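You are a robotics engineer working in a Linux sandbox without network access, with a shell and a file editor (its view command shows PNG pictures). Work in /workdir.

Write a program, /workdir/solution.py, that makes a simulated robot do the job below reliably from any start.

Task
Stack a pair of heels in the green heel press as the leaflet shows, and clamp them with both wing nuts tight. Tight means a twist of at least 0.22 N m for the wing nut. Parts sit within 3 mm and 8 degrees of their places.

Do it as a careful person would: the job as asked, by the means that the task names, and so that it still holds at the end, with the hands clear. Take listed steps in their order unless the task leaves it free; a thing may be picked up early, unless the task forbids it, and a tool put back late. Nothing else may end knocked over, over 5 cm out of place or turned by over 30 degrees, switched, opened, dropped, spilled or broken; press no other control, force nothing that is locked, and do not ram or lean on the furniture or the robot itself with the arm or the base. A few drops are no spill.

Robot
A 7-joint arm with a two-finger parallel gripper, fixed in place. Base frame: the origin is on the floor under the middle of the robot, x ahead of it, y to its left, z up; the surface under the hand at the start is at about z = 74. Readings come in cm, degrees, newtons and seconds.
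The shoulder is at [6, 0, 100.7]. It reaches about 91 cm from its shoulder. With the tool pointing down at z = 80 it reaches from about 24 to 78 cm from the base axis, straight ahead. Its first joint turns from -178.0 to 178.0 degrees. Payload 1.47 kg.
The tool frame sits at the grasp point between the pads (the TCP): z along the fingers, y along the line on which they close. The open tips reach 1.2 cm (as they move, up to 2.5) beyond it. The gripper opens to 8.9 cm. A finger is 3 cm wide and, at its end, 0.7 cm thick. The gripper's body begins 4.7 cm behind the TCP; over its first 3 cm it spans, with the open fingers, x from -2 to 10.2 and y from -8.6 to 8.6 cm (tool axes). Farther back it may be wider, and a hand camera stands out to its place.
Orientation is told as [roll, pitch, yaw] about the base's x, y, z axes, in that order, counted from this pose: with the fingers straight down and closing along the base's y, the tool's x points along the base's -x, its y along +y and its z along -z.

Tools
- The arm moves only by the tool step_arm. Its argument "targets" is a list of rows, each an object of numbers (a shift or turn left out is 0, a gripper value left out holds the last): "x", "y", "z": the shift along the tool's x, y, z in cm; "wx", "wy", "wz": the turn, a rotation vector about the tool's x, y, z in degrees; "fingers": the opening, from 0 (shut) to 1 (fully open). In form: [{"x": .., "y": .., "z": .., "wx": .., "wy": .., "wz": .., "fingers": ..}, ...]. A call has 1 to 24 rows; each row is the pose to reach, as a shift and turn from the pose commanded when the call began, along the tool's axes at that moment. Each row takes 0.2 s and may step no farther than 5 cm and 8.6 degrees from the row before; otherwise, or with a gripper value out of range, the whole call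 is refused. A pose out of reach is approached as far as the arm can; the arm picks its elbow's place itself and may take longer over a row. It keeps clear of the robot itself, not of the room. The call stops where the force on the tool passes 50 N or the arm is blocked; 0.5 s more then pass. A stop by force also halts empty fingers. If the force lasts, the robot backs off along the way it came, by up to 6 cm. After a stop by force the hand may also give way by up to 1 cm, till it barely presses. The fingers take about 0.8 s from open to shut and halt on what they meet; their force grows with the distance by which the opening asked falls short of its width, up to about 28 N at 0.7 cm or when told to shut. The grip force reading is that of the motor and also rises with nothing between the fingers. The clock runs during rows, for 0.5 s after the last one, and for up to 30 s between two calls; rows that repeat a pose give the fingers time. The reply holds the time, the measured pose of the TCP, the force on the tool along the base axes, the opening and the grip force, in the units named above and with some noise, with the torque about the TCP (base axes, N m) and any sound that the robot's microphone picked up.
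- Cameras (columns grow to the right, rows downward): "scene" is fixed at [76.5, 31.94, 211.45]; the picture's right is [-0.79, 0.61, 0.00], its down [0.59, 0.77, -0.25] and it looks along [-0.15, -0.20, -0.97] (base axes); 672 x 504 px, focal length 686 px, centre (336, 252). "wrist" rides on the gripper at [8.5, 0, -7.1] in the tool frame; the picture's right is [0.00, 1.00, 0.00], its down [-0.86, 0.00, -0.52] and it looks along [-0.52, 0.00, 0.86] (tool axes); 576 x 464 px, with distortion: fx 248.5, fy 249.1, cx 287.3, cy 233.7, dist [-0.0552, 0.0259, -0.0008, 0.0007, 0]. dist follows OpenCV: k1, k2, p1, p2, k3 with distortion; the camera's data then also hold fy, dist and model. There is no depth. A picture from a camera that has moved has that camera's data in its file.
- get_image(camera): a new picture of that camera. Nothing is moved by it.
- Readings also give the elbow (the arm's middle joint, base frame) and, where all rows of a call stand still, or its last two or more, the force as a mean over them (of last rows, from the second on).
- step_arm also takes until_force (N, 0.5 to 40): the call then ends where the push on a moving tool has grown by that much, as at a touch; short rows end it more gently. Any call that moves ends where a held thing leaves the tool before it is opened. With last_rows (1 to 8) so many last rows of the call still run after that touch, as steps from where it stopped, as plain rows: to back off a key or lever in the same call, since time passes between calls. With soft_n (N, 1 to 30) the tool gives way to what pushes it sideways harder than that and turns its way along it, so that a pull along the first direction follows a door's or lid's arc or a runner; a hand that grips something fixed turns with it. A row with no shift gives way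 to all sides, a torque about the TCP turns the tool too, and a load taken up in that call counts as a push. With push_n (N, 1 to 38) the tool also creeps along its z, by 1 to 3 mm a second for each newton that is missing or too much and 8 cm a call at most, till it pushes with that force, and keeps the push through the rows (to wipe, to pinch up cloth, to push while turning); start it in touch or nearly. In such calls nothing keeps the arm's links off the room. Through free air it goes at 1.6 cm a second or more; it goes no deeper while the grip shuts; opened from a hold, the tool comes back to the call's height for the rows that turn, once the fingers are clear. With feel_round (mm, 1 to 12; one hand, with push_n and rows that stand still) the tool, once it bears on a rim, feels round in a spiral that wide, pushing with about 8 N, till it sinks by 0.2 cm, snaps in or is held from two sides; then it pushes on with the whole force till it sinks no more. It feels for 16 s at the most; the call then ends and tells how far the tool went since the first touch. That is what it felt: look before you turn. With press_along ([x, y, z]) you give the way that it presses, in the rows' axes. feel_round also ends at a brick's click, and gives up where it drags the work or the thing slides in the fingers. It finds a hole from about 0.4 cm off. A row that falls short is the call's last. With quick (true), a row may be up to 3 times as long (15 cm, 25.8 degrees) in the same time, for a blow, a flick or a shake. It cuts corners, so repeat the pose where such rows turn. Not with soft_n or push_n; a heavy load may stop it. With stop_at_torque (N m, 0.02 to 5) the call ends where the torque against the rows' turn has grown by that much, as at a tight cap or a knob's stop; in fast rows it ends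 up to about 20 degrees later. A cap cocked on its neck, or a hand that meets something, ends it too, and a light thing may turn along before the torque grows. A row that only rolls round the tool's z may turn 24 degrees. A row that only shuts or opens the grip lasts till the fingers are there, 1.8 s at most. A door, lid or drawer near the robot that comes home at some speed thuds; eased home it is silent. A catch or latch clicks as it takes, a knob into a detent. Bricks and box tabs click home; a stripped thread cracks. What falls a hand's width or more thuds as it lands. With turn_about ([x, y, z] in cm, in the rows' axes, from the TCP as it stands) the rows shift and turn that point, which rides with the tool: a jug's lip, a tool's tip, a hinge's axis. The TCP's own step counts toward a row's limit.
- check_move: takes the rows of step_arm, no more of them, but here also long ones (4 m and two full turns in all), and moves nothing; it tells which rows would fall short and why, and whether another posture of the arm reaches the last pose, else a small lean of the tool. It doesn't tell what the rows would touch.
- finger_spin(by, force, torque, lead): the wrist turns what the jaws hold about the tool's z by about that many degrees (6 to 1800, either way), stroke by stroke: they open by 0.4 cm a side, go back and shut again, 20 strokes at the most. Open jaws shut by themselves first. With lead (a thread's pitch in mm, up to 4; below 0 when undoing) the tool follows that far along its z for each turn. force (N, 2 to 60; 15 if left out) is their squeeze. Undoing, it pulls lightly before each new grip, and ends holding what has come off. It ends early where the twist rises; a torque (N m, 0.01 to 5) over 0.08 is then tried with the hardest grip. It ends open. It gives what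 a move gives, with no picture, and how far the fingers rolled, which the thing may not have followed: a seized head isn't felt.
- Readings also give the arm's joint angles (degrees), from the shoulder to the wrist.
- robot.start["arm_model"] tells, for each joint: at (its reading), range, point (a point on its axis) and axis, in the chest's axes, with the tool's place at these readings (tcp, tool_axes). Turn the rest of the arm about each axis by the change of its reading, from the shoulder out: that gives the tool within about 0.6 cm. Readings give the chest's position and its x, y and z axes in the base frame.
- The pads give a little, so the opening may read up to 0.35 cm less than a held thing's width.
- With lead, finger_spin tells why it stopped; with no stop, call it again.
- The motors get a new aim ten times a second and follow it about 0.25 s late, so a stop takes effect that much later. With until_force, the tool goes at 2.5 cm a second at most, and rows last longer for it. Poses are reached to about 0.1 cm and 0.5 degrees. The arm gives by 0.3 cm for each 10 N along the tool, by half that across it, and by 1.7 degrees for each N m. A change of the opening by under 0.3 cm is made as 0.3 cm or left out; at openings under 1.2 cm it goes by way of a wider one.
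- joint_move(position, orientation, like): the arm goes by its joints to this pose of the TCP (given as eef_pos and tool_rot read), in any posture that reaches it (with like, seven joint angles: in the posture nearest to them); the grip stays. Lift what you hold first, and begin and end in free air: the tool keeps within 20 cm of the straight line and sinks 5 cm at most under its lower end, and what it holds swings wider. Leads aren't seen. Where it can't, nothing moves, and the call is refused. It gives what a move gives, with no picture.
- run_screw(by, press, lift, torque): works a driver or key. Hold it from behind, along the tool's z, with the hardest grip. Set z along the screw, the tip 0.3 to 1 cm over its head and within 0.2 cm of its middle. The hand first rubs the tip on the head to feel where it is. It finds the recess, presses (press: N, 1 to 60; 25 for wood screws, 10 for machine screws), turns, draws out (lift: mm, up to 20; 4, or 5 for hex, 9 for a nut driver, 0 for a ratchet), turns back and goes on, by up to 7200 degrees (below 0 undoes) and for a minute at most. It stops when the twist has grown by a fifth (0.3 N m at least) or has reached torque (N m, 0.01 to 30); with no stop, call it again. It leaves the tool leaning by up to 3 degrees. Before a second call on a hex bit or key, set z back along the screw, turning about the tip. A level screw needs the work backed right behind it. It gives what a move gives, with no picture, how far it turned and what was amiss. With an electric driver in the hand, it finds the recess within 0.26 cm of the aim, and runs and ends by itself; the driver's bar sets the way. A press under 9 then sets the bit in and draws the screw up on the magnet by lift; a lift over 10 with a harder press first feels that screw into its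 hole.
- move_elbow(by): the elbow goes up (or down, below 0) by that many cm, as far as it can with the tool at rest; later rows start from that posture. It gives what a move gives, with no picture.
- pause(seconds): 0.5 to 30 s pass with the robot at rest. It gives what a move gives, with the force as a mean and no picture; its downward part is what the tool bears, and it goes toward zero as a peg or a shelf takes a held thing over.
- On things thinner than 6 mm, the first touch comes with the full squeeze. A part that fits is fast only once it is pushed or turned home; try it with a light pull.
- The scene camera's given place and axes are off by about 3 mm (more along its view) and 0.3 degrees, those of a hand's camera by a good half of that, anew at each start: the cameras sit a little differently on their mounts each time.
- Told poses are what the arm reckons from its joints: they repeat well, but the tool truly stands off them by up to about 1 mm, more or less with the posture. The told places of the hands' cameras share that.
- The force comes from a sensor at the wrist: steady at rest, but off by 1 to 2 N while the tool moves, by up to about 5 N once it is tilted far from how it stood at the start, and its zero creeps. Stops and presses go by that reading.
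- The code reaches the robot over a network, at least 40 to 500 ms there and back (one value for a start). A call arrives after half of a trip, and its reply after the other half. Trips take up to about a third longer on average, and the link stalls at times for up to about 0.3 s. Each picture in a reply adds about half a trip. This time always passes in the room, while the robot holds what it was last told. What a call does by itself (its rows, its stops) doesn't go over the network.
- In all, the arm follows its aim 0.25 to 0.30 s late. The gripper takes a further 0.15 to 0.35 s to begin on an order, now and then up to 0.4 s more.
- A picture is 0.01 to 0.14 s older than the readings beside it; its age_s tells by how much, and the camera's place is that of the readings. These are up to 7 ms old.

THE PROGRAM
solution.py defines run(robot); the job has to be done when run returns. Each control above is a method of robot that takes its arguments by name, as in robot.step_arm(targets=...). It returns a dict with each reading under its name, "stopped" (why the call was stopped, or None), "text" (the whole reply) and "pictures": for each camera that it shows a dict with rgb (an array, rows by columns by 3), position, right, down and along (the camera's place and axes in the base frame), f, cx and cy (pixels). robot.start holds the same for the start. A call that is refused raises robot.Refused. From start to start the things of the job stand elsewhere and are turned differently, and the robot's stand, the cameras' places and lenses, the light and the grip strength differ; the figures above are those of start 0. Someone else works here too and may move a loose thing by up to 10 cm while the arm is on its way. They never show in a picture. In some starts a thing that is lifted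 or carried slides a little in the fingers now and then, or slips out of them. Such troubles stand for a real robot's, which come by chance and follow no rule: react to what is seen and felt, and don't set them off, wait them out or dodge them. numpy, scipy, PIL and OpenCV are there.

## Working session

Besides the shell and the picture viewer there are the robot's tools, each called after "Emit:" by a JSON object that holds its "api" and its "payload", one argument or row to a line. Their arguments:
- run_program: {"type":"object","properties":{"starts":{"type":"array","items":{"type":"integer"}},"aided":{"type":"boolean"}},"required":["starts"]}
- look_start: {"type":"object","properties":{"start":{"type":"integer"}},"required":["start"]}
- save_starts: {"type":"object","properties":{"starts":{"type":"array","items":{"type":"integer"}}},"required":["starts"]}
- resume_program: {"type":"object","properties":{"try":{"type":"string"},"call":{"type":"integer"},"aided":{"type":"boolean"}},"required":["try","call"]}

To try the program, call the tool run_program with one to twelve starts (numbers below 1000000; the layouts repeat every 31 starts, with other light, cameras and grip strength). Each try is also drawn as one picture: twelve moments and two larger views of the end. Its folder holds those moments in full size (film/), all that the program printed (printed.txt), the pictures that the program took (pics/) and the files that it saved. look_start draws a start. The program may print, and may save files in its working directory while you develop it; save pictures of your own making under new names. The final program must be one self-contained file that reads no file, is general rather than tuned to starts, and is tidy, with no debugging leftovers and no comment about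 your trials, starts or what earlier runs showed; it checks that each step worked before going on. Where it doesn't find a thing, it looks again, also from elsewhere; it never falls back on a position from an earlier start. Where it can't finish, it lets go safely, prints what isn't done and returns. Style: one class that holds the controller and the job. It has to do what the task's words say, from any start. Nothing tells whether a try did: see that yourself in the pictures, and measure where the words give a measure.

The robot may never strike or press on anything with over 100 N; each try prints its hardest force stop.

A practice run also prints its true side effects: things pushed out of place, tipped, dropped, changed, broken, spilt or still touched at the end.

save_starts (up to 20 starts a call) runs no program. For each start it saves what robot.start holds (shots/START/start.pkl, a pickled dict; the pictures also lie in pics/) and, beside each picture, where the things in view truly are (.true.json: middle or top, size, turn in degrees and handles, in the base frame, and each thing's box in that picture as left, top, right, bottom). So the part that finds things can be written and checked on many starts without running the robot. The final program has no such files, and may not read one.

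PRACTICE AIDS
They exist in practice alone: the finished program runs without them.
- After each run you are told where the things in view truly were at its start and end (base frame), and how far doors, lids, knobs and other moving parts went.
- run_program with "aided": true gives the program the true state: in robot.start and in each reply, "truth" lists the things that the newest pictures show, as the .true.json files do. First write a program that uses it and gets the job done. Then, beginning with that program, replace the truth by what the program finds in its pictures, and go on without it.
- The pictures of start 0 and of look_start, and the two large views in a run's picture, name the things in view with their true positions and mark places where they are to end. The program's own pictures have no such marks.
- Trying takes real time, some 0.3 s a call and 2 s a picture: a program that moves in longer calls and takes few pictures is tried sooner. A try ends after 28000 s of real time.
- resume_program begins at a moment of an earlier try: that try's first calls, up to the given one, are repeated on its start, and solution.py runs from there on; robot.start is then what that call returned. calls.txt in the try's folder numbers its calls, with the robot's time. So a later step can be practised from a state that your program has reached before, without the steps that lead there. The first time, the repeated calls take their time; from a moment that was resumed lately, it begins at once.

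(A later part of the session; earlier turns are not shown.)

Emit:
{"api": "run_program", "payload": {
  "starts": [36,48,31,34],
  "aided": true
}}

```text
start 36: the program ran to its end; ended at 338 s after 173 calls; force stops 0; side effects: none; picture: runs/026_start36/film.png
truly, at the start (base frame, cm): dark lift middle [51.1, 27.6, 74.4], turned -144.0 degrees; dark lift middle [37.0, 0.2, 74.4], turned 90.0 degrees; pale lift middle [39.9, 17.4, 74.4], turned -93.0 degrees; pale lift middle [73.3, -2.9, 74.4], turned -140.0 degrees; oxblood lift middle [40.6, 33.9, 74.4], turned 75.0 degrees; oxblood lift middle [76.7, 32.2, 74.4], turned 18.0 degrees; tan lift middle [54.9, 16.2, 74.4], turned -174.0 degrees; tan lift middle [25.6, 25.5, 74.4], turned -34.0 degrees; rubber top piece middle [85.8, 3.3, 74.4], turned -142.0 degrees; rubber top piece middle [27.7, 5.1, 74.4], turned 118.0 degrees; wooden caul middle [69.6, 19.2, 74.6], turned -63.0 degrees; pressure bar middle [51.4, -6.7, 75.6], turned 179.0 degrees; wing nut middle [63.3, -1.0, 74.8], turned -152.0 degrees; wing nut middle [25.1, -11.8, 74.8], turned -15.0 degrees
truly, at the end (base frame, cm): dark lift middle [48.1, 8.0, 76.0], turned -180.0 degrees; dark lift middle [56.0, 8.0, 76.0], turned 179.0 degrees; pale lift middle [56.0, 8.1, 76.8], turned 180.0 degrees; pale lift middle [48.0, 8.1, 76.8], turned -179.0 degrees; oxblood lift middle [56.0, 8.3, 77.6], turned 179.0 degrees; oxblood lift middle [48.0, 8.4, 77.6], turned 179.0 degrees; tan lift middle [54.9, 16.2, 74.4], turned -174.0 degrees; tan lift middle [28.0, 24.9, 74.4], turned -46.0 degrees; rubber top piece middle [85.8, 3.3, 74.4], turned -142.0 degrees; rubber top piece middle [27.7, 5.1, 74.4], turned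 118.0 degrees; wooden caul middle [69.6, 19.2, 74.6], turned -63.0 degrees; pressure bar middle [51.4, -6.7, 75.6], turned 179.0 degrees; wing nut middle [63.3, -1.0, 74.8], turned -152.0 degrees; wing nut middle [25.1, -11.8, 74.8], turned -15.0 degrees; bar rest middle [51.5, -3.4, 74.6], turned 179.0 degrees
Trying again: the arm was stopped on its way.
^^^^^^^^^^^^^^^^^^^^^^^^^^^^^^^^^^^^^^^^
  File "solution.py", line 1129, in note
    raise Mishap(f"the {kind} slipped out of the fingers")
<run_path>.Mishap: the tan lift slipped out of the fingers

start 48: the program ran to its end; ended at 73 s after 28 calls; force stops 0; side effects: hp caul is still touched; picture: runs/026_start48/film.png
truly, at the start (base frame, cm): dark lift middle [42.5, -9.7, 74.4], turned -122.0 degrees; dark lift middle [74.5, -32.8, 74.4], turned 42.0 degrees; pale lift middle [48.6, -30.7, 74.4], turned -109.0 degrees; pale lift middle [53.3, -20.7, 74.4], turned -174.0 degrees; oxblood lift middle [38.1, -31.6, 74.4], turned 112.0 degrees; oxblood lift middle [54.2, -3.9, 74.4], turned 159.0 degrees; tan lift middle [49.0, -42.0, 74.4], turned -61.0 degrees; tan lift middle [62.4, -40.4, 74.4], turned -53.0 degrees; rubber top piece middle [68.9, 10.5, 74.4], turned 121.0 degrees; rubber top piece middle [43.2, 5.6, 74.4], turned 138.0 degrees; wooden caul middle [50.0, -31.7, 75.4], turned -60.0 degrees; pressure bar middle [75.1, -14.4, 75.6], turned -88.0 degrees; wing nut middle [87.6, 6.0, 74.8], turned 137.0 degrees; wing nut middle [72.1, -44.5, 74.8], turned -27.0 degrees
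truly, at the end (base frame, cm): dark lift middle [42.5, -9.7, 74.4], turned -122.0 degrees; dark lift middle [74.5, -32.8, 74.4], turned 42.0 degrees; pale lift middle [48.6, -30.7, 74.4], turned -109.0 degrees; pale lift middle [53.3, -20.7, 74.4], turned -174.0 degrees; oxblood lift middle [38.1, -31.6, 74.4], turned 112.0 degrees; oxblood lift middle [54.2, -3.9, 74.4], turned 159.0 degrees; tan lift middle [48.8, -42.0, 74.4], turned -60.0 degrees; tan lift middle [62.4, -40.4, 74.4], turned -53.0 degrees; rubber top piece middle [68.9, 10.5, 74.4], turned 121.0 degrees; rubber top piece middle [43.2, 5.6, 74.4], turned 138.0 degrees; wooden caul middle [51.2, -30.8, 75.4], turned -70.0 degrees; pressure bar middle [75.1, -14.4, 75.6], turned -88.0 degrees; wing nut middle [87.6, 6.0, 74.8], turned 137.0 degrees; wing nut middle [72.1, -44.5, 74.8], turned -27.0 degrees; bar rest middle [71.8, -14.5, 74.6], turned -88.0 degrees; leaflet middle [89.9, -19.7, 87.3], turned -90.0 degrees
                    ~~~~~~~~~~~~~~~~^^^^^^^^
  File "solution.py", line 1544, in close_on
    raise Mishap(f"the fingers missed the {part.kind}")
<run_path>.Mishap: the fingers missed the wooden caul

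start 31: the program ran to its end; ended at 1278 s after 665 calls; force stops 0; side effects: none; picture: runs/026_start31/film.png
truly, at the start (base frame, cm): dark lift middle [76.5, 11.8, 74.4], turned 18.0 degrees; dark lift middle [27.0, -17.0, 74.4], turned 73.0 degrees; pale lift middle [61.3, 13.1, 74.4], turned -110.0 degrees; pale lift middle [70.0, -4.6, 74.4], turned -142.0 degrees; oxblood lift middle [25.9, -7.8, 74.4], turned -116.0 degrees; oxblood lift middle [48.7, 18.4, 74.4], turned 57.0 degrees; tan lift middle [52.6, 2.0, 74.4], turned 49.0 degrees; tan lift middle [32.4, 10.7, 74.4], turned 11.0 degrees; rubber top piece middle [67.1, -12.9, 74.4], turned -78.0 degrees; rubber top piece middle [40.6, 1.3, 74.4], turned 46.0 degrees; wooden caul middle [57.9, 8.8, 75.0], turned -5.0 degrees; pressure bar middle [53.4, -20.3, 75.6], turned 176.0 degrees; wing nut middle [75.7, -16.5, 74.8], turned -10.0 degrees; wing nut middle [35.0, -13.5, 74.8], turned -168.0 degrees; leaflet middle [52.0, -34.6, 87.3], turned 180.0 degrees; bar rest middle [53.6, -17.0, 74.6], turned 176.0 degrees
truly, at the end (base frame, cm): dark lift middle [56.0, -7.0, 76.0], turned 180.0 degrees; dark lift middle [48.0, -7.0, 76.0], turned 179.0 degrees; pale lift middle [56.0, -6.8, 76.8], turned 180.0 degrees; pale lift middle [48.0, -6.8, 76.8], turned 180.0 degrees; oxblood lift middle [56.0, -6.7, 77.6], turned 178.0 degrees; oxblood lift middle [48.0, -6.7, 77.6], turned 180.0 degrees; tan lift middle [48.0, -6.6, 78.4], turned 180.0 degrees; tan lift middle [56.0, -6.6, 78.4], turned 179.0 degrees; rubber top piece middle [48.0, -6.5, 79.2], turned -180.0 degrees; rubber top piece middle [56.0, -6.4, 79.2], turned -180.0 degrees; wooden caul middle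 [52.0, -6.4, 80.2], turned 0.0 degrees; pressure bar middle [52.0, -6.6, 81.2], turned 180.0 degrees; wing nut middle [62.5, -6.5, 82.7], turned 121.0 degrees; wing nut middle [41.5, -6.5, 82.7], turned -66.0 degrees; bar rest middle [53.6, -17.0, 74.6], turned 176.0 degrees; leaflet middle [52.0, -34.6, 87.3], turned 180.0 degrees
Trying again: the fingers met something beside the tan lift.
Trying again: the wooden caul slipped out of the fingers.

start 34: the program ran to its end; ended at 715 s after 358 calls; force stops 0; side effects: none; picture: runs/026_start34/film.png
truly, at the start (base frame, cm): dark lift middle [71.4, 3.4, 74.4], turned 124.0 degrees; dark lift middle [26.8, -12.4, 74.4], turned 24.0 degrees; pale lift middle [42.7, 16.4, 74.4], turned 175.0 degrees; pale lift middle [76.4, -7.7, 74.4], turned 50.0 degrees; oxblood lift middle [30.6, 0.1, 74.4], turned -149.0 degrees; oxblood lift middle [36.2, 8.5, 74.4], turned 99.0 degrees; tan lift middle [62.7, 8.8, 74.4], turned 100.0 degrees; tan lift middle [39.1, 26.5, 74.4], turned -3.0 degrees; rubber top piece middle [78.1, 12.2, 74.4], turned -107.0 degrees; rubber top piece middle [54.3, 7.2, 74.4], turned 134.0 degrees; wooden caul middle [57.9, 19.9, 75.0], turned 132.0 degrees; pressure bar middle [52.0, -17.3, 75.6], turned 180.0 degrees; wing nut middle [65.6, -11.2, 74.8], turned -51.0 degrees; wing nut middle [40.1, -10.4, 74.8], turned 69.0 degrees; bar rest middle [52.0, -14.0, 74.6], turned 180.0 degrees; leaflet middle [52.0, -29.6, 87.3], turned 180.0 degrees
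truly, at the end (base frame, cm): dark lift middle [56.0, -2.0, 76.0], turned 180.0 degrees; dark lift middle [48.1, -2.0, 76.0], turned -179.0 degrees; pale lift middle [56.0, -1.8, 76.8], turned -179.0 degrees; pale lift middle [48.0, -1.8, 76.8], turned -179.0 degrees; oxblood lift middle [48.0, -1.7, 77.6], turned -179.0 degrees; oxblood lift middle [56.0, -1.7, 77.6], turned 179.0 degrees; tan lift middle [48.0, -1.5, 78.4], turned -180.0 degrees; tan lift middle [56.0, -1.5, 78.4], turned 179.0 degrees; rubber top piece middle [56.0, -1.4, 79.2], turned 180.0 degrees; rubber top piece middle [48.0, -1.4, 79.2], turned 178.0 degrees; wooden caul middle [52.0, -1.5, 80.2], turned 0.0 degrees; pressure bar middle [52.0, -18.1, 75.6], turned 179.0 degrees; wing nut middle [65.6, -11.2, 74.8], turned -51.0 degrees; wing nut middle [40.1, -10.4, 74.8], turned 69.0 degrees
Trying again: the fingers missed the dark lift.
Trying again: the fingers missed the pressure bar.
Trying again: the fingers met something beside the pressure bar.
Trying again: the fingers met something beside the pressure bar.
Trying again: the pressure bar cannot be got at.
Trying again: the pressure bar cannot be got at.
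Trying again: the pressure bar cannot be got at.
Trying again: the pressure bar cannot be got at.
Trying again: the pressure bar cannot be got at.
Trying again: the pressure bar cannot be got at.
Trying again: the pressure bar cannot be got at.
Trying again: the pressure bar cannot be got at.
Trying again: the pressure bar cannot be got at.
Trying again: the pressure bar cannot be got at.
Trying again: the pressure bar cannot be got at.
nstall(kind)
    ~~~~~~~~~~~~^^^^^^
  File "solution.py", line 1875, in install
    raise Mishap(f"the {kind} could not be put in place")
<run_path>.Mishap: the pressure bar could not be put in place
```

```bash
cd /workdir && ls && wc -l src/*.py && cat mk.sh && cat dbg/trace.py
```

```text
base.py
cam.py
dbg
dv.py
ed.py
lib.py
mk.sh
mont.py
pics
runs
shots
solution.py
src
start0
t1.py
t10.py
t11.py
t12.py
t13.py
t14.py
t15.py
t2.py
t3.py
t4.py
t5.py
t6.py
t7.py
t8.py
t9.py
v
  268 src/a_geometry.py
  119 src/b_models.py
  255 src/c_vision.py
  290 src/d_finding.py
  161 src/e_grasps.py
  801 src/f_job.py
 1894 total
#!/bin/bash
# usage: mk.sh [extra files]  -> solution.py
cd /workdir; cat src/[a-z]_*.py "$@" > solution.py; cat src/[a-z]_*.py > lib.py


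# ======================= debugging wrapper (not part of the final program)
import pickle, traceback, time as _time
np.set_printoptions(suppress=True,precision=2,linewidth=200)
LOG=open('log.txt','w')
def L(*a): print(*a,file=LOG,flush=True)
def PS(p): return '(%.2f %.2f %.2f y%.1f t%.1f)'%(*p[:3,3],heading(p),tilt(p))
class Rec:
    def __init__(s,robot): s._r=robot; s.start=robot.start; s.Refused=robot.Refused; s.n=0; s.truth={}; s.pics=0; s.last=robot.start; s.q=robot.start.get('joint angles')
    def __getattr__(s,name):
        f=getattr(s._r,name)
        def call(**kw):
            s.n+=1
            try: d=f(**kw)
            except Exception as e: L('   #%d %s REFUSED %s'%(s.n,name,e),s.q,np.array(kw.get('like',0)),np.array(kw.get('position',0))); raise
            s.last=d; s.q=d.get('joint angles',s.q)
            for ln in d['text'].split('\n'):
                if 'sound' in ln or 'heard' in ln: L('SOUND',s.n,ln)
            if name!='get_image':
                o={k:v for k,v in kw.items() if k not in('targets','position','orientation','like')}
                t=kw.get('targets'); 
                L('      #%d %s %s %s t%.0f %s %s F%s T%s w%.2f %s'%(s.n,name[:4],(len(t),{k:round(v,2) for k,v in t[-1].items() if abs(v)>.02 or k=='fingers'}) if t else '',o or '',d['time'],d['eef_pos'],d['tool_rot'],d['wrist_force'],d['wrist_torque'],d['grip_width'],(d['stopped'] or '')[:70]),*(('q',np.round(d['joint angles']).astype(int),'dq %.0f'%abs(np.array(d['joint angles'])-kw['like']).max()) if 'like' in kw else ()))
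            return d
        return call
class Traced(HeelPressJob):
    def picture(s):
        v=super().picture(); d=s.robot.last; P=dict(d['pictures']['wrist']); P['rgb']=cv2.imencode('.png',P['rgb'])[1]
        P.update(tp=s.tool[:3,3],tR=s.tool[:3,:3],grip=s.opening,truth=d.get('truth'),mount=s.mount,press=s.press,held=s.held and (s.held.kind,s.held.grip),
                 loose=[(p.kind,p.pose) for p in s.loose],stacked=[(p.kind,p.pose) for p in s.stacked],leaflets=s.leaflets,rack=s.rack)
        pickle.dump(P,open('c%04d.pkl'%s.robot.n,'wb')); L('      #%d picture'%s.robot.n); s.truth=d.get('truth') or []
        return v
    def err(s,kind,pose):
        m=MODELS[kind]; c=carry(pose,(0,0,1.15) if kind==NUT else (0,BREAST_Y+m.length/2 if kind in LAYERS else 0,m.thickness/2))
        T=[t for t in getattr(s,'truth',[]) if t['name']==kind]
        if not T: return ''
        t=min(T,key=lambda t:np.linalg.norm(c-t['centre'])); return 'err %s yaw %.0f/%s tilt %.0f/%s'%(c-t['centre'],heading(pose),t['yaw'],tilt(pose),t['tilt'])
    def check_grip(s):
        r=super().check_grip(); h=s.held; v=untwist(h.grip@(turn(X,180) if h.kind!=NUT else np.eye(4)))
        L('    grip',h.kind,h.grip[:3,3],'up',h.grip[:3,2],'x',h.grip[:3,0],'shift %.2f'%r,'final',h.final,'agree %.2f'%AG[0],s.err(h.kind,s.tool@h.grip)); return r
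    def close_on(s,part,g):
        L('  grasp',part.kind,PS(part.pose),'tool y%.0f lean %.0f'%(heading(g.tool),180-tilt(g.tool)),'span %.1f open %.1f cost %.0f final %s'%(g.span,g.opening,g.cost,g.final),s.err(part.kind,part.pose)); return super().close_on(part,g)
    def stroke(s,nut,t,a):
        g=nut.gap; r=super().stroke(nut,t,a); L('  stroke x%.0f T%.2f gap %.3f->%.3f'%(nut.stud[0,3],t,g,nut.gap),r); return r
    def feel_for_hole(s):
        z=s.tool[2,3]; super().feel_for_hole(); L('  feel',s.robot.last.get('the tool went since the first touch'),'dz %.2f'%(s.tool[2,3]-z),(s.robot.last['stopped'] or '')[:60])
    def release_at(s,pose,*a):
        L('  set down',PS(pose)); return super().release_at(pose,*a)
    def survey(s):
        L('press',PS(s.press),'mount',untwist(s.mount),'leaflets',[PS(l) for l in s.leaflets]); super().survey()
        L('known',[p.kind[:4] for p in s.loose],'rack',s.rack is not None and PS(s.rack)); cv2.imwrite('bare.png',((s.bare[::-1]+1)*127).astype(np.uint8))
    def save(s):
        st={k:v for k,v in vars(s).items() if k not in('robot','truth')}
        st['loose']=[SimpleNamespace(**{**vars(p),'views':[]}) for p in s.loose]
        pickle.dump(st,open('state%04d.pkl'%s.robot.n,'wb'))
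    def fetch(s,kind):
        L('FETCH',kind,'at call',s.robot.n,'cpu %.0f'%_time.process_time()); s.save(); return super().fetch(kind)
AG=[0]; _fih=fit_in_hand
def fit_in_hand(*a):
    r=_fih(*a); AG[0]=r[1]; return r
_mi=Mishap.__init__
def _init(s,m): L('MISHAP',m); _mi(s,m)
Mishap.__init__=_init
def run(robot):
    job=Traced(Rec(robot))
    try: job.run()
    except Exception: L(traceback.format_exc()); print(traceback.format_exc()[-200:])
    L('END cpu %.0f'%_time.process_time())
def resumed(robot,path):
    job=Traced(Rec(robot)); st=pickle.load(open(path,'rb'))
    for k in('tool','joints','opening','force','torque'): st.pop(k,None)
    vars(job).update(st); job.trail=[]; job.clutter=st.get('clutter',job.bare<-1); job.robot.n=int(path[-8:-4]); return job
def guarded(f):
    try: f()
    except Exception: L(traceback.format_exc()[-900:]); print(traceback.format_exc()[-150:])
```

```bash
cd /workdir && cat src/a_geometry.py src/b_models.py
```

```text
"""Stack a pair of heels in the green heel press and clamp them with both wing nuts.

Lengths are in cm and angles in degrees. A pose is a 4 x 4 matrix in the base frame.
The press frame lies on the bench midway between the studs: x runs from stud to stud
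and y points to the round backs of the heels.
"""
from itertools import islice, product
from types import SimpleNamespace

import cv2
import numpy as np
from scipy.spatial import ConvexHull
from scipy.spatial.transform import Rotation

# ------------------------------------------------------------------------------ poses

X, Y, Z = 0, 1, 2
UP = np.array([0.0, 0.0, 1.0])


def rotations(axis, radians):
    """Rotation matrices about one coordinate axis, for any array of angles."""
    i, j = (axis + 1) % 3, (axis + 2) % 3
    matrix = np.zeros(np.shape(radians) + (3, 3))
    matrix[..., axis, axis] = 1
    matrix[..., i, i] = matrix[..., j, j] = np.cos(radians)
    matrix[..., j, i] = np.sin(radians)
    matrix[..., i, j] = -matrix[..., j, i]
    return matrix


def frame(axes, origin=(0, 0, 0)):
    pose = np.eye(4)
    pose[:3, :3], pose[:3, 3] = axes, origin
    return pose


def shift(x=0.0, y=0.0, z=0.0):
    return frame(np.eye(3), (x, y, z))


def turn(axis, degrees):
    return frame(rotations(axis, np.radians(degrees)))


def twist(values):
    """The pose given by a shift and a rotation vector."""
    return frame(Rotation.from_rotvec(values[3:], degrees=True).as_matrix(), values[:3])


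def untwist(pose):
    return np.r_[pose[:3, 3], Rotation.from_matrix(pose[:3, :3]).as_rotvec(degrees=True)]


def inverse(pose):
    return frame(pose[:3, :3].T, -pose[:3, :3].T @ pose[:3, 3])


def carry(pose, points):
    return np.asarray(points, float) @ pose[:3, :3].T + pose[:3, 3]


def raised(pose, height):
    return shift(z=height) @ pose


def heading(pose):
    return np.degrees(np.arctan2(pose[1, 0], pose[0, 0]))


def tilt(pose):
    return np.degrees(np.arccos(np.clip(pose[2, 2], -1, 1)))


def apart(first, second):
    """Horizontal distance between two poses."""
    return np.linalg.norm(first[:2, 3] - second[:2, 3])


def alike(first, second):
    """Whether two poses are nearly the same."""
    difference = untwist(inverse(first) @ second)
    return np.linalg.norm(difference[:3]) < 2.5 and np.linalg.norm(difference[3:]) < 14


def unit(vectors):
    return vectors / (np.linalg.norm(vectors, axis=-1, keepdims=True) + 1e-12)


def box(xs, ys, zs):
    return np.array(list(product(xs, ys, zs)), float)


def arc(centre, radius, first, last, count):
    angles = np.radians(np.linspace(first, last, count))
    return np.asarray(centre) + radius * np.c_[np.cos(angles), np.sin(angles)]


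def circle(centre, radius, count=12):
    return arc(centre, radius, 0, 360, count + 1)[:-1]


def level(outline, height):
    return np.c_[outline, np.full(len(outline), height)]


def prism(outline, bottom, top):
    return np.r_[level(outline, bottom), level(outline, top)]


def rectangle(half_x, half_y):
    return np.array([[half_x, -half_y], [half_x, half_y], [-half_x, half_y], [-half_x, -half_y]])


# -------------------------------------------------------------------------------- arm

BENCH_Z = 74.0
SHOULDER = np.array([6.0, 0.0, 100.7])
UPPER_ARM = np.array([5.25, 0.0, 29.3])
FOREARM = np.array([-7.75, 0.0, 34.25])
HAND = np.array([-7.6, 0.0, 24.68])
FLANGE_TO_TOOL = np.diag([-1.0, -1.0, 1.0])
TOOL_DOWN = turn(Y, 180)
JOINT_RANGE = np.array([[-168, 168], [-70, 112], [-80, 80], [34, 184],
                        [-95, 95], [-60, 170], [-168, 168]])
FULL_OPENING = 8.89
PAD_HALF = 1.55
CAMERA_AT = np.array([8.5, 0.0, -7.1])
CAMERA_LOOK = np.array([-0.518, 0.0, 0.855])


def hand(yaw, lean=0.0):
    """Tool axes with the camera towards `yaw` and the fingers leaning out that way."""
    return turn(Z, yaw) @ turn(Y, -lean) @ turn(X, 180)


def links(joints):
    """Frames of the forearm and of the next two links, all at the wrist point, and the tool's."""
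    q = np.radians(joints)
    upper = rotations(Z, q[0]) @ rotations(Y, q[1]) @ rotations(Z, q[2])
    fore = upper @ rotations(Y, q[3])
    fork = fore @ rotations(Z, q[4])
    last = fork @ rotations(Y, q[5])
    wrist = SHOULDER + upper @ UPPER_ARM + fore @ FOREARM
    return (frame(fore, wrist), frame(fork, wrist), frame(last, wrist),
            frame(last @ rotations(Z, q[6]) @ FLANGE_TO_TOOL, wrist + last @ HAND))


def forward(joints):
    return links(joints)[-1]


def postures(tool):
    """Joint angles that reach a tool pose, one or more for each angle of the last joint."""
    q7 = np.radians(np.arange(-168, 169, 3.0))
    last = tool[:3, :3] @ FLANGE_TO_TOOL @ rotations(Z, -q7)
    wrist = tool[:3, 3] - last @ HAND - SHOULDER
    upper, fore = np.linalg.norm(UPPER_ARM), np.linalg.norm(FOREARM)
    bend = ((wrist ** 2).sum(1) - upper ** 2 - fore ** 2) / (2 * upper * fore)
    q4 = (np.arccos(np.clip(bend, -1, 1)) + np.arctan2(UPPER_ARM[0], UPPER_ARM[2])
          - np.arctan2(FOREARM[0], FOREARM[2]))
    in_fore = FOREARM + np.einsum("nji,j->ni", rotations(Y, q4), UPPER_ARM)
    in_hand = np.einsum("nji,nj->ni", last, wrist)
    sine = -in_hand[:, 1] / np.minimum(in_fore[:, 0], -1e-6)
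    solvable = (abs(bend) < 1) & (abs(sine) < 1)
    found = []
    for q5 in (np.arcsin(np.clip(sine, -1, 1)), np.pi - np.arcsin(np.clip(sine, -1, 1))):
        q6 = (np.arctan2(in_fore[:, 0] * np.cos(q5), in_fore[:, 2])
              - np.arctan2(in_hand[:, 0], in_hand[:, 2]))
        arm = last @ rotations(Y, -q6) @ rotations(Z, -q5) @ rotations(Y, -q4)
        for side in (1, -1):
            q1 = np.arctan2(side * arm[:, 1, 2], side * arm[:, 0, 2])
            q2 = side * np.arccos(np.clip(arm[:, 2, 2], -1, 1))
            q3 = np.arctan2(side * arm[:, 2, 1], -side * arm[:, 2, 0])
            found.append(np.degrees(np.c_[q1, q2, q3, q4, q5, q6, q7])[solvable])
    joints = (np.concatenate(found) + 180) % 360 - 180
    return joints[((joints >= JOINT_RANGE[:, 0]) & (joints <= JOINT_RANGE[:, 1])).all(1)]


def strain(joints):
    """How awkward postures are: elbow swung aside, arm stretched or a joint near its end."""
    q = np.asarray(joints).T
    return (abs(q[2]) + 0.3 * abs(q[4]) + 2 * np.maximum(0, abs(q[6]) - 150)
            + 3 * np.maximum(0, 50 - q[3]) + 2 * np.maximum(0, q[3] - 152))


def posture(tool, near=None):
    """The easiest posture for a tool pose, or the one closest to `near`; None if out of reach."""
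    joints = postures(tool)
    if not len(joints):
        return None
    cost = strain(joints)
    if near is not None:
        cost = 0.2 * cost + abs(joints - near).sum(1)
    return joints[cost.argmin()]


def tip_reach(opening):
    """How far the fingertips stand beyond the TCP: they swing forward as they close."""
    return np.sqrt(5.5 ** 2 - (opening / 2 - 0.9) ** 2) - 2.934


def finger_pieces(opening):
    """Convex pieces of both fingers and their links, in the tool frame."""
    tip, pad = tip_reach(opening), opening / 2
    pieces = [
        box((-PAD_HALF, PAD_HALF), (pad, pad + 0.72), (tip - 3.9, tip)),
        box((-1.1, 1.1), (pad + 0.3, pad + 1.42), (tip - 4.5, tip - 1.25)),
        np.r_[box((-1.2, 1.2), (pad + 0.3, pad + 1.5), (tip - 3.3,)),
              box((-1.2, 1.2), (pad + 1.0, pad + 3.7), (tip - 5.6, tip - 7.0))],
        np.r_[box((-1.9, 1.9), (pad + 0.35, pad + 1.85), (tip - 3.9, tip - 4.9)),
              box((-1.9, 1.9), (1.2, 3.2), (-7.6,))],
        np.r_[box((-1.2, 1.2), (pad + 2.0, pad + 4.1), (tip - 6.2,)),
              box((-1.2, 1.2), (3.0, 5.8), (-8.6,))],
    ]
    return pieces + [piece * (1, -1, 1) for piece in pieces]


def finger_probes(opening):
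    """Points on the fingers that stand for them when clearance is checked."""
    tip, pad = tip_reach(opening), opening / 2
    across = np.linspace(-PAD_HALF, PAD_HALF, 7)
    points = np.r_[box(across, (pad, pad + 0.72), (tip, tip - 0.7, tip - 1.5, tip - 2.5)),
                   box((-1.1, 0, 1.1), (pad + 1.42,), (tip - 1.25, tip - 2.2, tip - 3.3)),
                   box((-1.9, -0.6, 0.6, 1.9), (pad + 0.4, pad + 1.1, pad + 1.85), (tip - 4,)),
                   box((-1.2, -0.4, 0.4, 1.2), (pad + 2.6,), (tip - 4.6,)),
                   box((-1.2, -0.4, 0.4, 1.2), (pad + 3.3, pad + 4.0), (tip - 5.6, tip - 7))]
    return np.r_[points, points * (1, -1, 1)]


LINK_BALLS = (
    np.array([[7.75, -8, -34.25, 8], [6, 0, -34.25, 8], [0, 0, -30, 6], [0, 0, -25, 5.2],
              [0, 0, -20, 5]]),
    np.array([[0, 0, -15, 5], [0, -3, -11.5, 4.8], [0, -5.5, -7.5, 4.6], [0, -6, -3.5, 4.6],
              [0, -5.5, 0, 5.2], [0, 2, 0, 5.5]]),
    np.array([[-3.8, 0, 0, 5.5], [-7.6, 0, -0.3, 5.5], [-7.6, 0, 4.5, 5.2], [-7.6, 0, 8.7, 5]]),
    np.r_[np.c_[box((-1, 1), np.arange(-3.3, 3.4, 1.1), (-5.7,)), np.full(14, 1.1)],
          np.c_[box((-1.5, 0, 1.5), np.arange(-4.5, 4.6, 1.5), (-7.6,)), np.full(21, 1.4)],
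          np.c_[box((-1, 1), (-3, 0, 3), (-9.6, -12.5)), np.full(12, 3.0)],
          np.c_[box((7.4, 9.2), (-1.2, 1.2), (-7.2, -9.2)), np.full(8, 1.5)],
          [[6.5, 0, -12, 2], [-3.5, 0, -12, 2.4]]],
)


def arm_balls(joints):
    """Balls (centre and radius) that cover the arm from the elbow to the palm and the camera."""
    return np.concatenate([np.c_[carry(link, balls[:, :3]), balls[:, 3]]
                           for link, balls in zip(links(joints), LINK_BALLS)])


def solid(points):
    """Face planes of the convex body that reaches from the points down through the bench."""
    planes = ConvexHull(np.r_[points, level(points[:, :2], BENCH_Z - 40)]).equations
    planes = planes[planes[:, 2] > -0.5]
    return planes[np.unique(planes.round(3), axis=0, return_index=True)[1]]


def bundle(solids):
    """Solids packed for `gaps`."""
    return np.concatenate(solids), np.cumsum([0] + [len(s) for s in solids[:-1]])


def gaps(points, bundled):
    """Distance from each point to the nearest solid; negative inside one."""
    planes, starts = bundled
    return np.maximum.reduceat(points @ planes[:, :3].T + planes[:, 3], starts, axis=1).min(1)


# ------------------------------------------------------------------------------ parts

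LAYERS = ("dark lift", "pale lift", "oxblood lift", "tan lift", "rubber top piece")
CAUL, BAR, NUT = "wooden caul", "pressure bar", "wing nut"
PRESS, RACK, LEAFLET = "heel press", "bar rest", "leaflet"
WANTED = {**dict.fromkeys(LAYERS, 2), CAUL: 1, BAR: 1, NUT: 2}

LAYER_THICKNESS = 0.8
BREAST_Y = -2.3
PLATE_TOP, PIN_TOP, BAR_TOP, STUD_TOP = 1.6, 5.6, 7.6, 8.7
HEEL_X, HEEL_Y, STUD_X = 4.0, -0.12, 10.5
RACK_TOP, RACK_AHEAD = 1.2, 3.3
HUB_RADIUS, HUB_HEIGHT, WING_SPAN, THREAD_PITCH = 0.8, 1.25, 4.4, 0.125
WING = np.array([[0.75, 0.25], [1.2, 0.35], [2.2, 1.25], [2.15, 2.05], [1.92, 2.3],
                 [1.5, 2.3], [1.2, 2.12], [0.7, 1.35]])

STEP, HOLE, LINE = 0, 1, 2


def trace(corners, spacing, style=STEP, facing=UP):
    """Samples along a closed polygon: point, tangent, the way it must be seen from, style.

    With facing None a sample is seen from outside the polygon, which runs anticlockwise.
    """
    sides = np.roll(corners, -1, 0) - corners
    ends = np.cumsum(np.linalg.norm(sides, axis=1))
    count = max(int(ends[-1] / spacing), 8)
    along = (np.arange(count) + 0.5) * ends[-1] / count
    side = np.searchsorted(ends, along)
    tangents = unit(sides)[side]
    points = corners[side] + sides[side] - tangents * (ends[side] - along)[:, None]
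    faces = np.cross(tangents, UP) if facing is None else np.tile(facing, (count, 1))
    return np.c_[points, tangents, faces, np.full(count, style)]


def slab(outline, thickness, holes, hole_radius, spacing, colour):
    """A flat part with holes. Its frame lies in its underside, midway between the holes."""
    top = trace(level(outline, thickness), spacing)
    rims = [trace(level(circle(at, hole_radius, 48), thickness), 0.13, HOLE) for at in holes]
    edges = np.concatenate([top, trace(level(outline, 0), 2 * spacing, facing=None)] + rims)
    return SimpleNamespace(outline=outline, thickness=thickness, top=top, edges=edges,
                           colour=np.array(colour), pieces=[prism(outline, 0, thickness)],
                           skin=prism(top[::2, :2], 0, thickness))


def heel_outline(width, length, breast=BREAST_Y):
    radius = width / 2
    return np.r_[[[-0.945 * radius, breast], [0.945 * radius, breast]],
                 arc((0, breast + length - radius), radius, 0, 180, 19)]


def heel_layer(width, length, colour):
    model = slab(heel_outline(width, length), LAYER_THICKNESS, [(0, -1.1), (0, 1.1)],
                 0.22, 0.3, colour)
    model.width, model.length = width, length
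    return model


def clamp_bar(width, thickness, colour):
    model = slab(rectangle(12, width / 2), thickness, [(-STUD_X, 0), (STUD_X, 0)],
                 0.46, 0.5, colour)
    model.width = width
    return model


def wing_nut():
    """Its frame lies in the foot of the hub: z along the bore, x along the wings."""
    wing = prism(WING, -0.17, 0.17)[:, [0, 2, 1]]
    hub, bore = circle((0, 0), HUB_RADIUS, 24), circle((0, 0), 0.4, 48)
    rims = [trace(level(bore, HUB_HEIGHT), 0.15, HOLE), trace(level(bore, 0), 0.15, HOLE, -UP),
            trace(level(hub, 0), 0.25, facing=-UP)]
    blade = trace(level(WING, 0), 0.3)[:, [0, 2, 1]]
    return SimpleNamespace(pieces=[prism(hub, 0, HUB_HEIGHT), wing, wing * (-1, 1, 1)],
                           edges=np.concatenate(rims),
                           skin=np.r_[prism(hub[::2], 0, HUB_HEIGHT), blade, blade * (-1, 1, 1)])


def heel_press():
    plate = np.concatenate([arc((x, y), 1.2, first, first + 90, 4) for x, y, first in (
        (11.7, 3.8, 0), (-11.7, 3.8, 90), (-11.7, -3.35, 180), (11.7, -3.35, 270))])
    lines = [trace(level(heel_outline(6.12, 6.12, -2.58) + (x, 0), PLATE_TOP + 0.04), 0.3, LINE)
             for x in (-HEEL_X, HEEL_X)]
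    screws = [trace(level(circle(at, 0.38, 48), PLATE_TOP + 0.06), 0.2)
              for at in product((-11.51, 11.51), (-3.32, 3.7))]
    studs = [prism(circle((x, 0), 0.42, 8), 0, STUD_TOP) for x in (-STUD_X, STUD_X)]
    pins = [box((x - 0.2, x + 0.2), (-1.45, 1.2), (0, PIN_TOP)) for x in (-HEEL_X, HEEL_X)]
    return SimpleNamespace(edges=np.concatenate(lines + screws),
                           pieces=[prism(plate, 0, PLATE_TOP)] + studs + pins)


def bar_rest():
    rails = [rectangle(0.6, 4.8) + (x, 0) for x in (-7, 7)]
    return SimpleNamespace(
        edges=np.concatenate([trace(level(rail, RACK_TOP), 0.4) for rail in rails]),
        pieces=[prism(rail, 0, RACK_TOP) for rail in rails] + [prism(rectangle(7, 0.9), 0, 0.4)])


def leaflet():
    """A card on a stand. Its frame lies under the middle of the lower edge; it leans along y."""
    face = np.array([[-21, 0, 0.7], [21, 0, 0.7], [21, 15.0, 26.7], [-21, 15.0, 26.7]])
    return SimpleNamespace(edges=trace(face, 1.5, facing=np.array([0, -0.866, 0.5])),
                           pieces=[np.r_[face, box((-21, 21), (0, 19.3), (0,))]])


MODELS = {
    "dark lift": heel_layer(5.8, 5.8, (-0.54, 0.14, -0.11)),
    "pale lift": heel_layer(5.4, 5.5, (0.37, -0.03, -0.04)),
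    "oxblood lift": heel_layer(5.0, 5.2, (-0.44, 0.56, -0.21)),
    "tan lift": heel_layer(4.6, 4.9, (-0.06, 0.27, 0.30)),
    "rubber top piece": heel_layer(4.3, 4.7, (-0.9, -0.18, -0.29)),
    CAUL: clamp_bar(3.6, 1.2, (0.4, 0.06, 0.05)),
    BAR: clamp_bar(2.0, 0.8, (0.4, -0.14, -0.24)),
    NUT: wing_nut(),
    PRESS: heel_press(),
    RACK: bar_rest(),
    LEAFLET: leaflet(),
}
```

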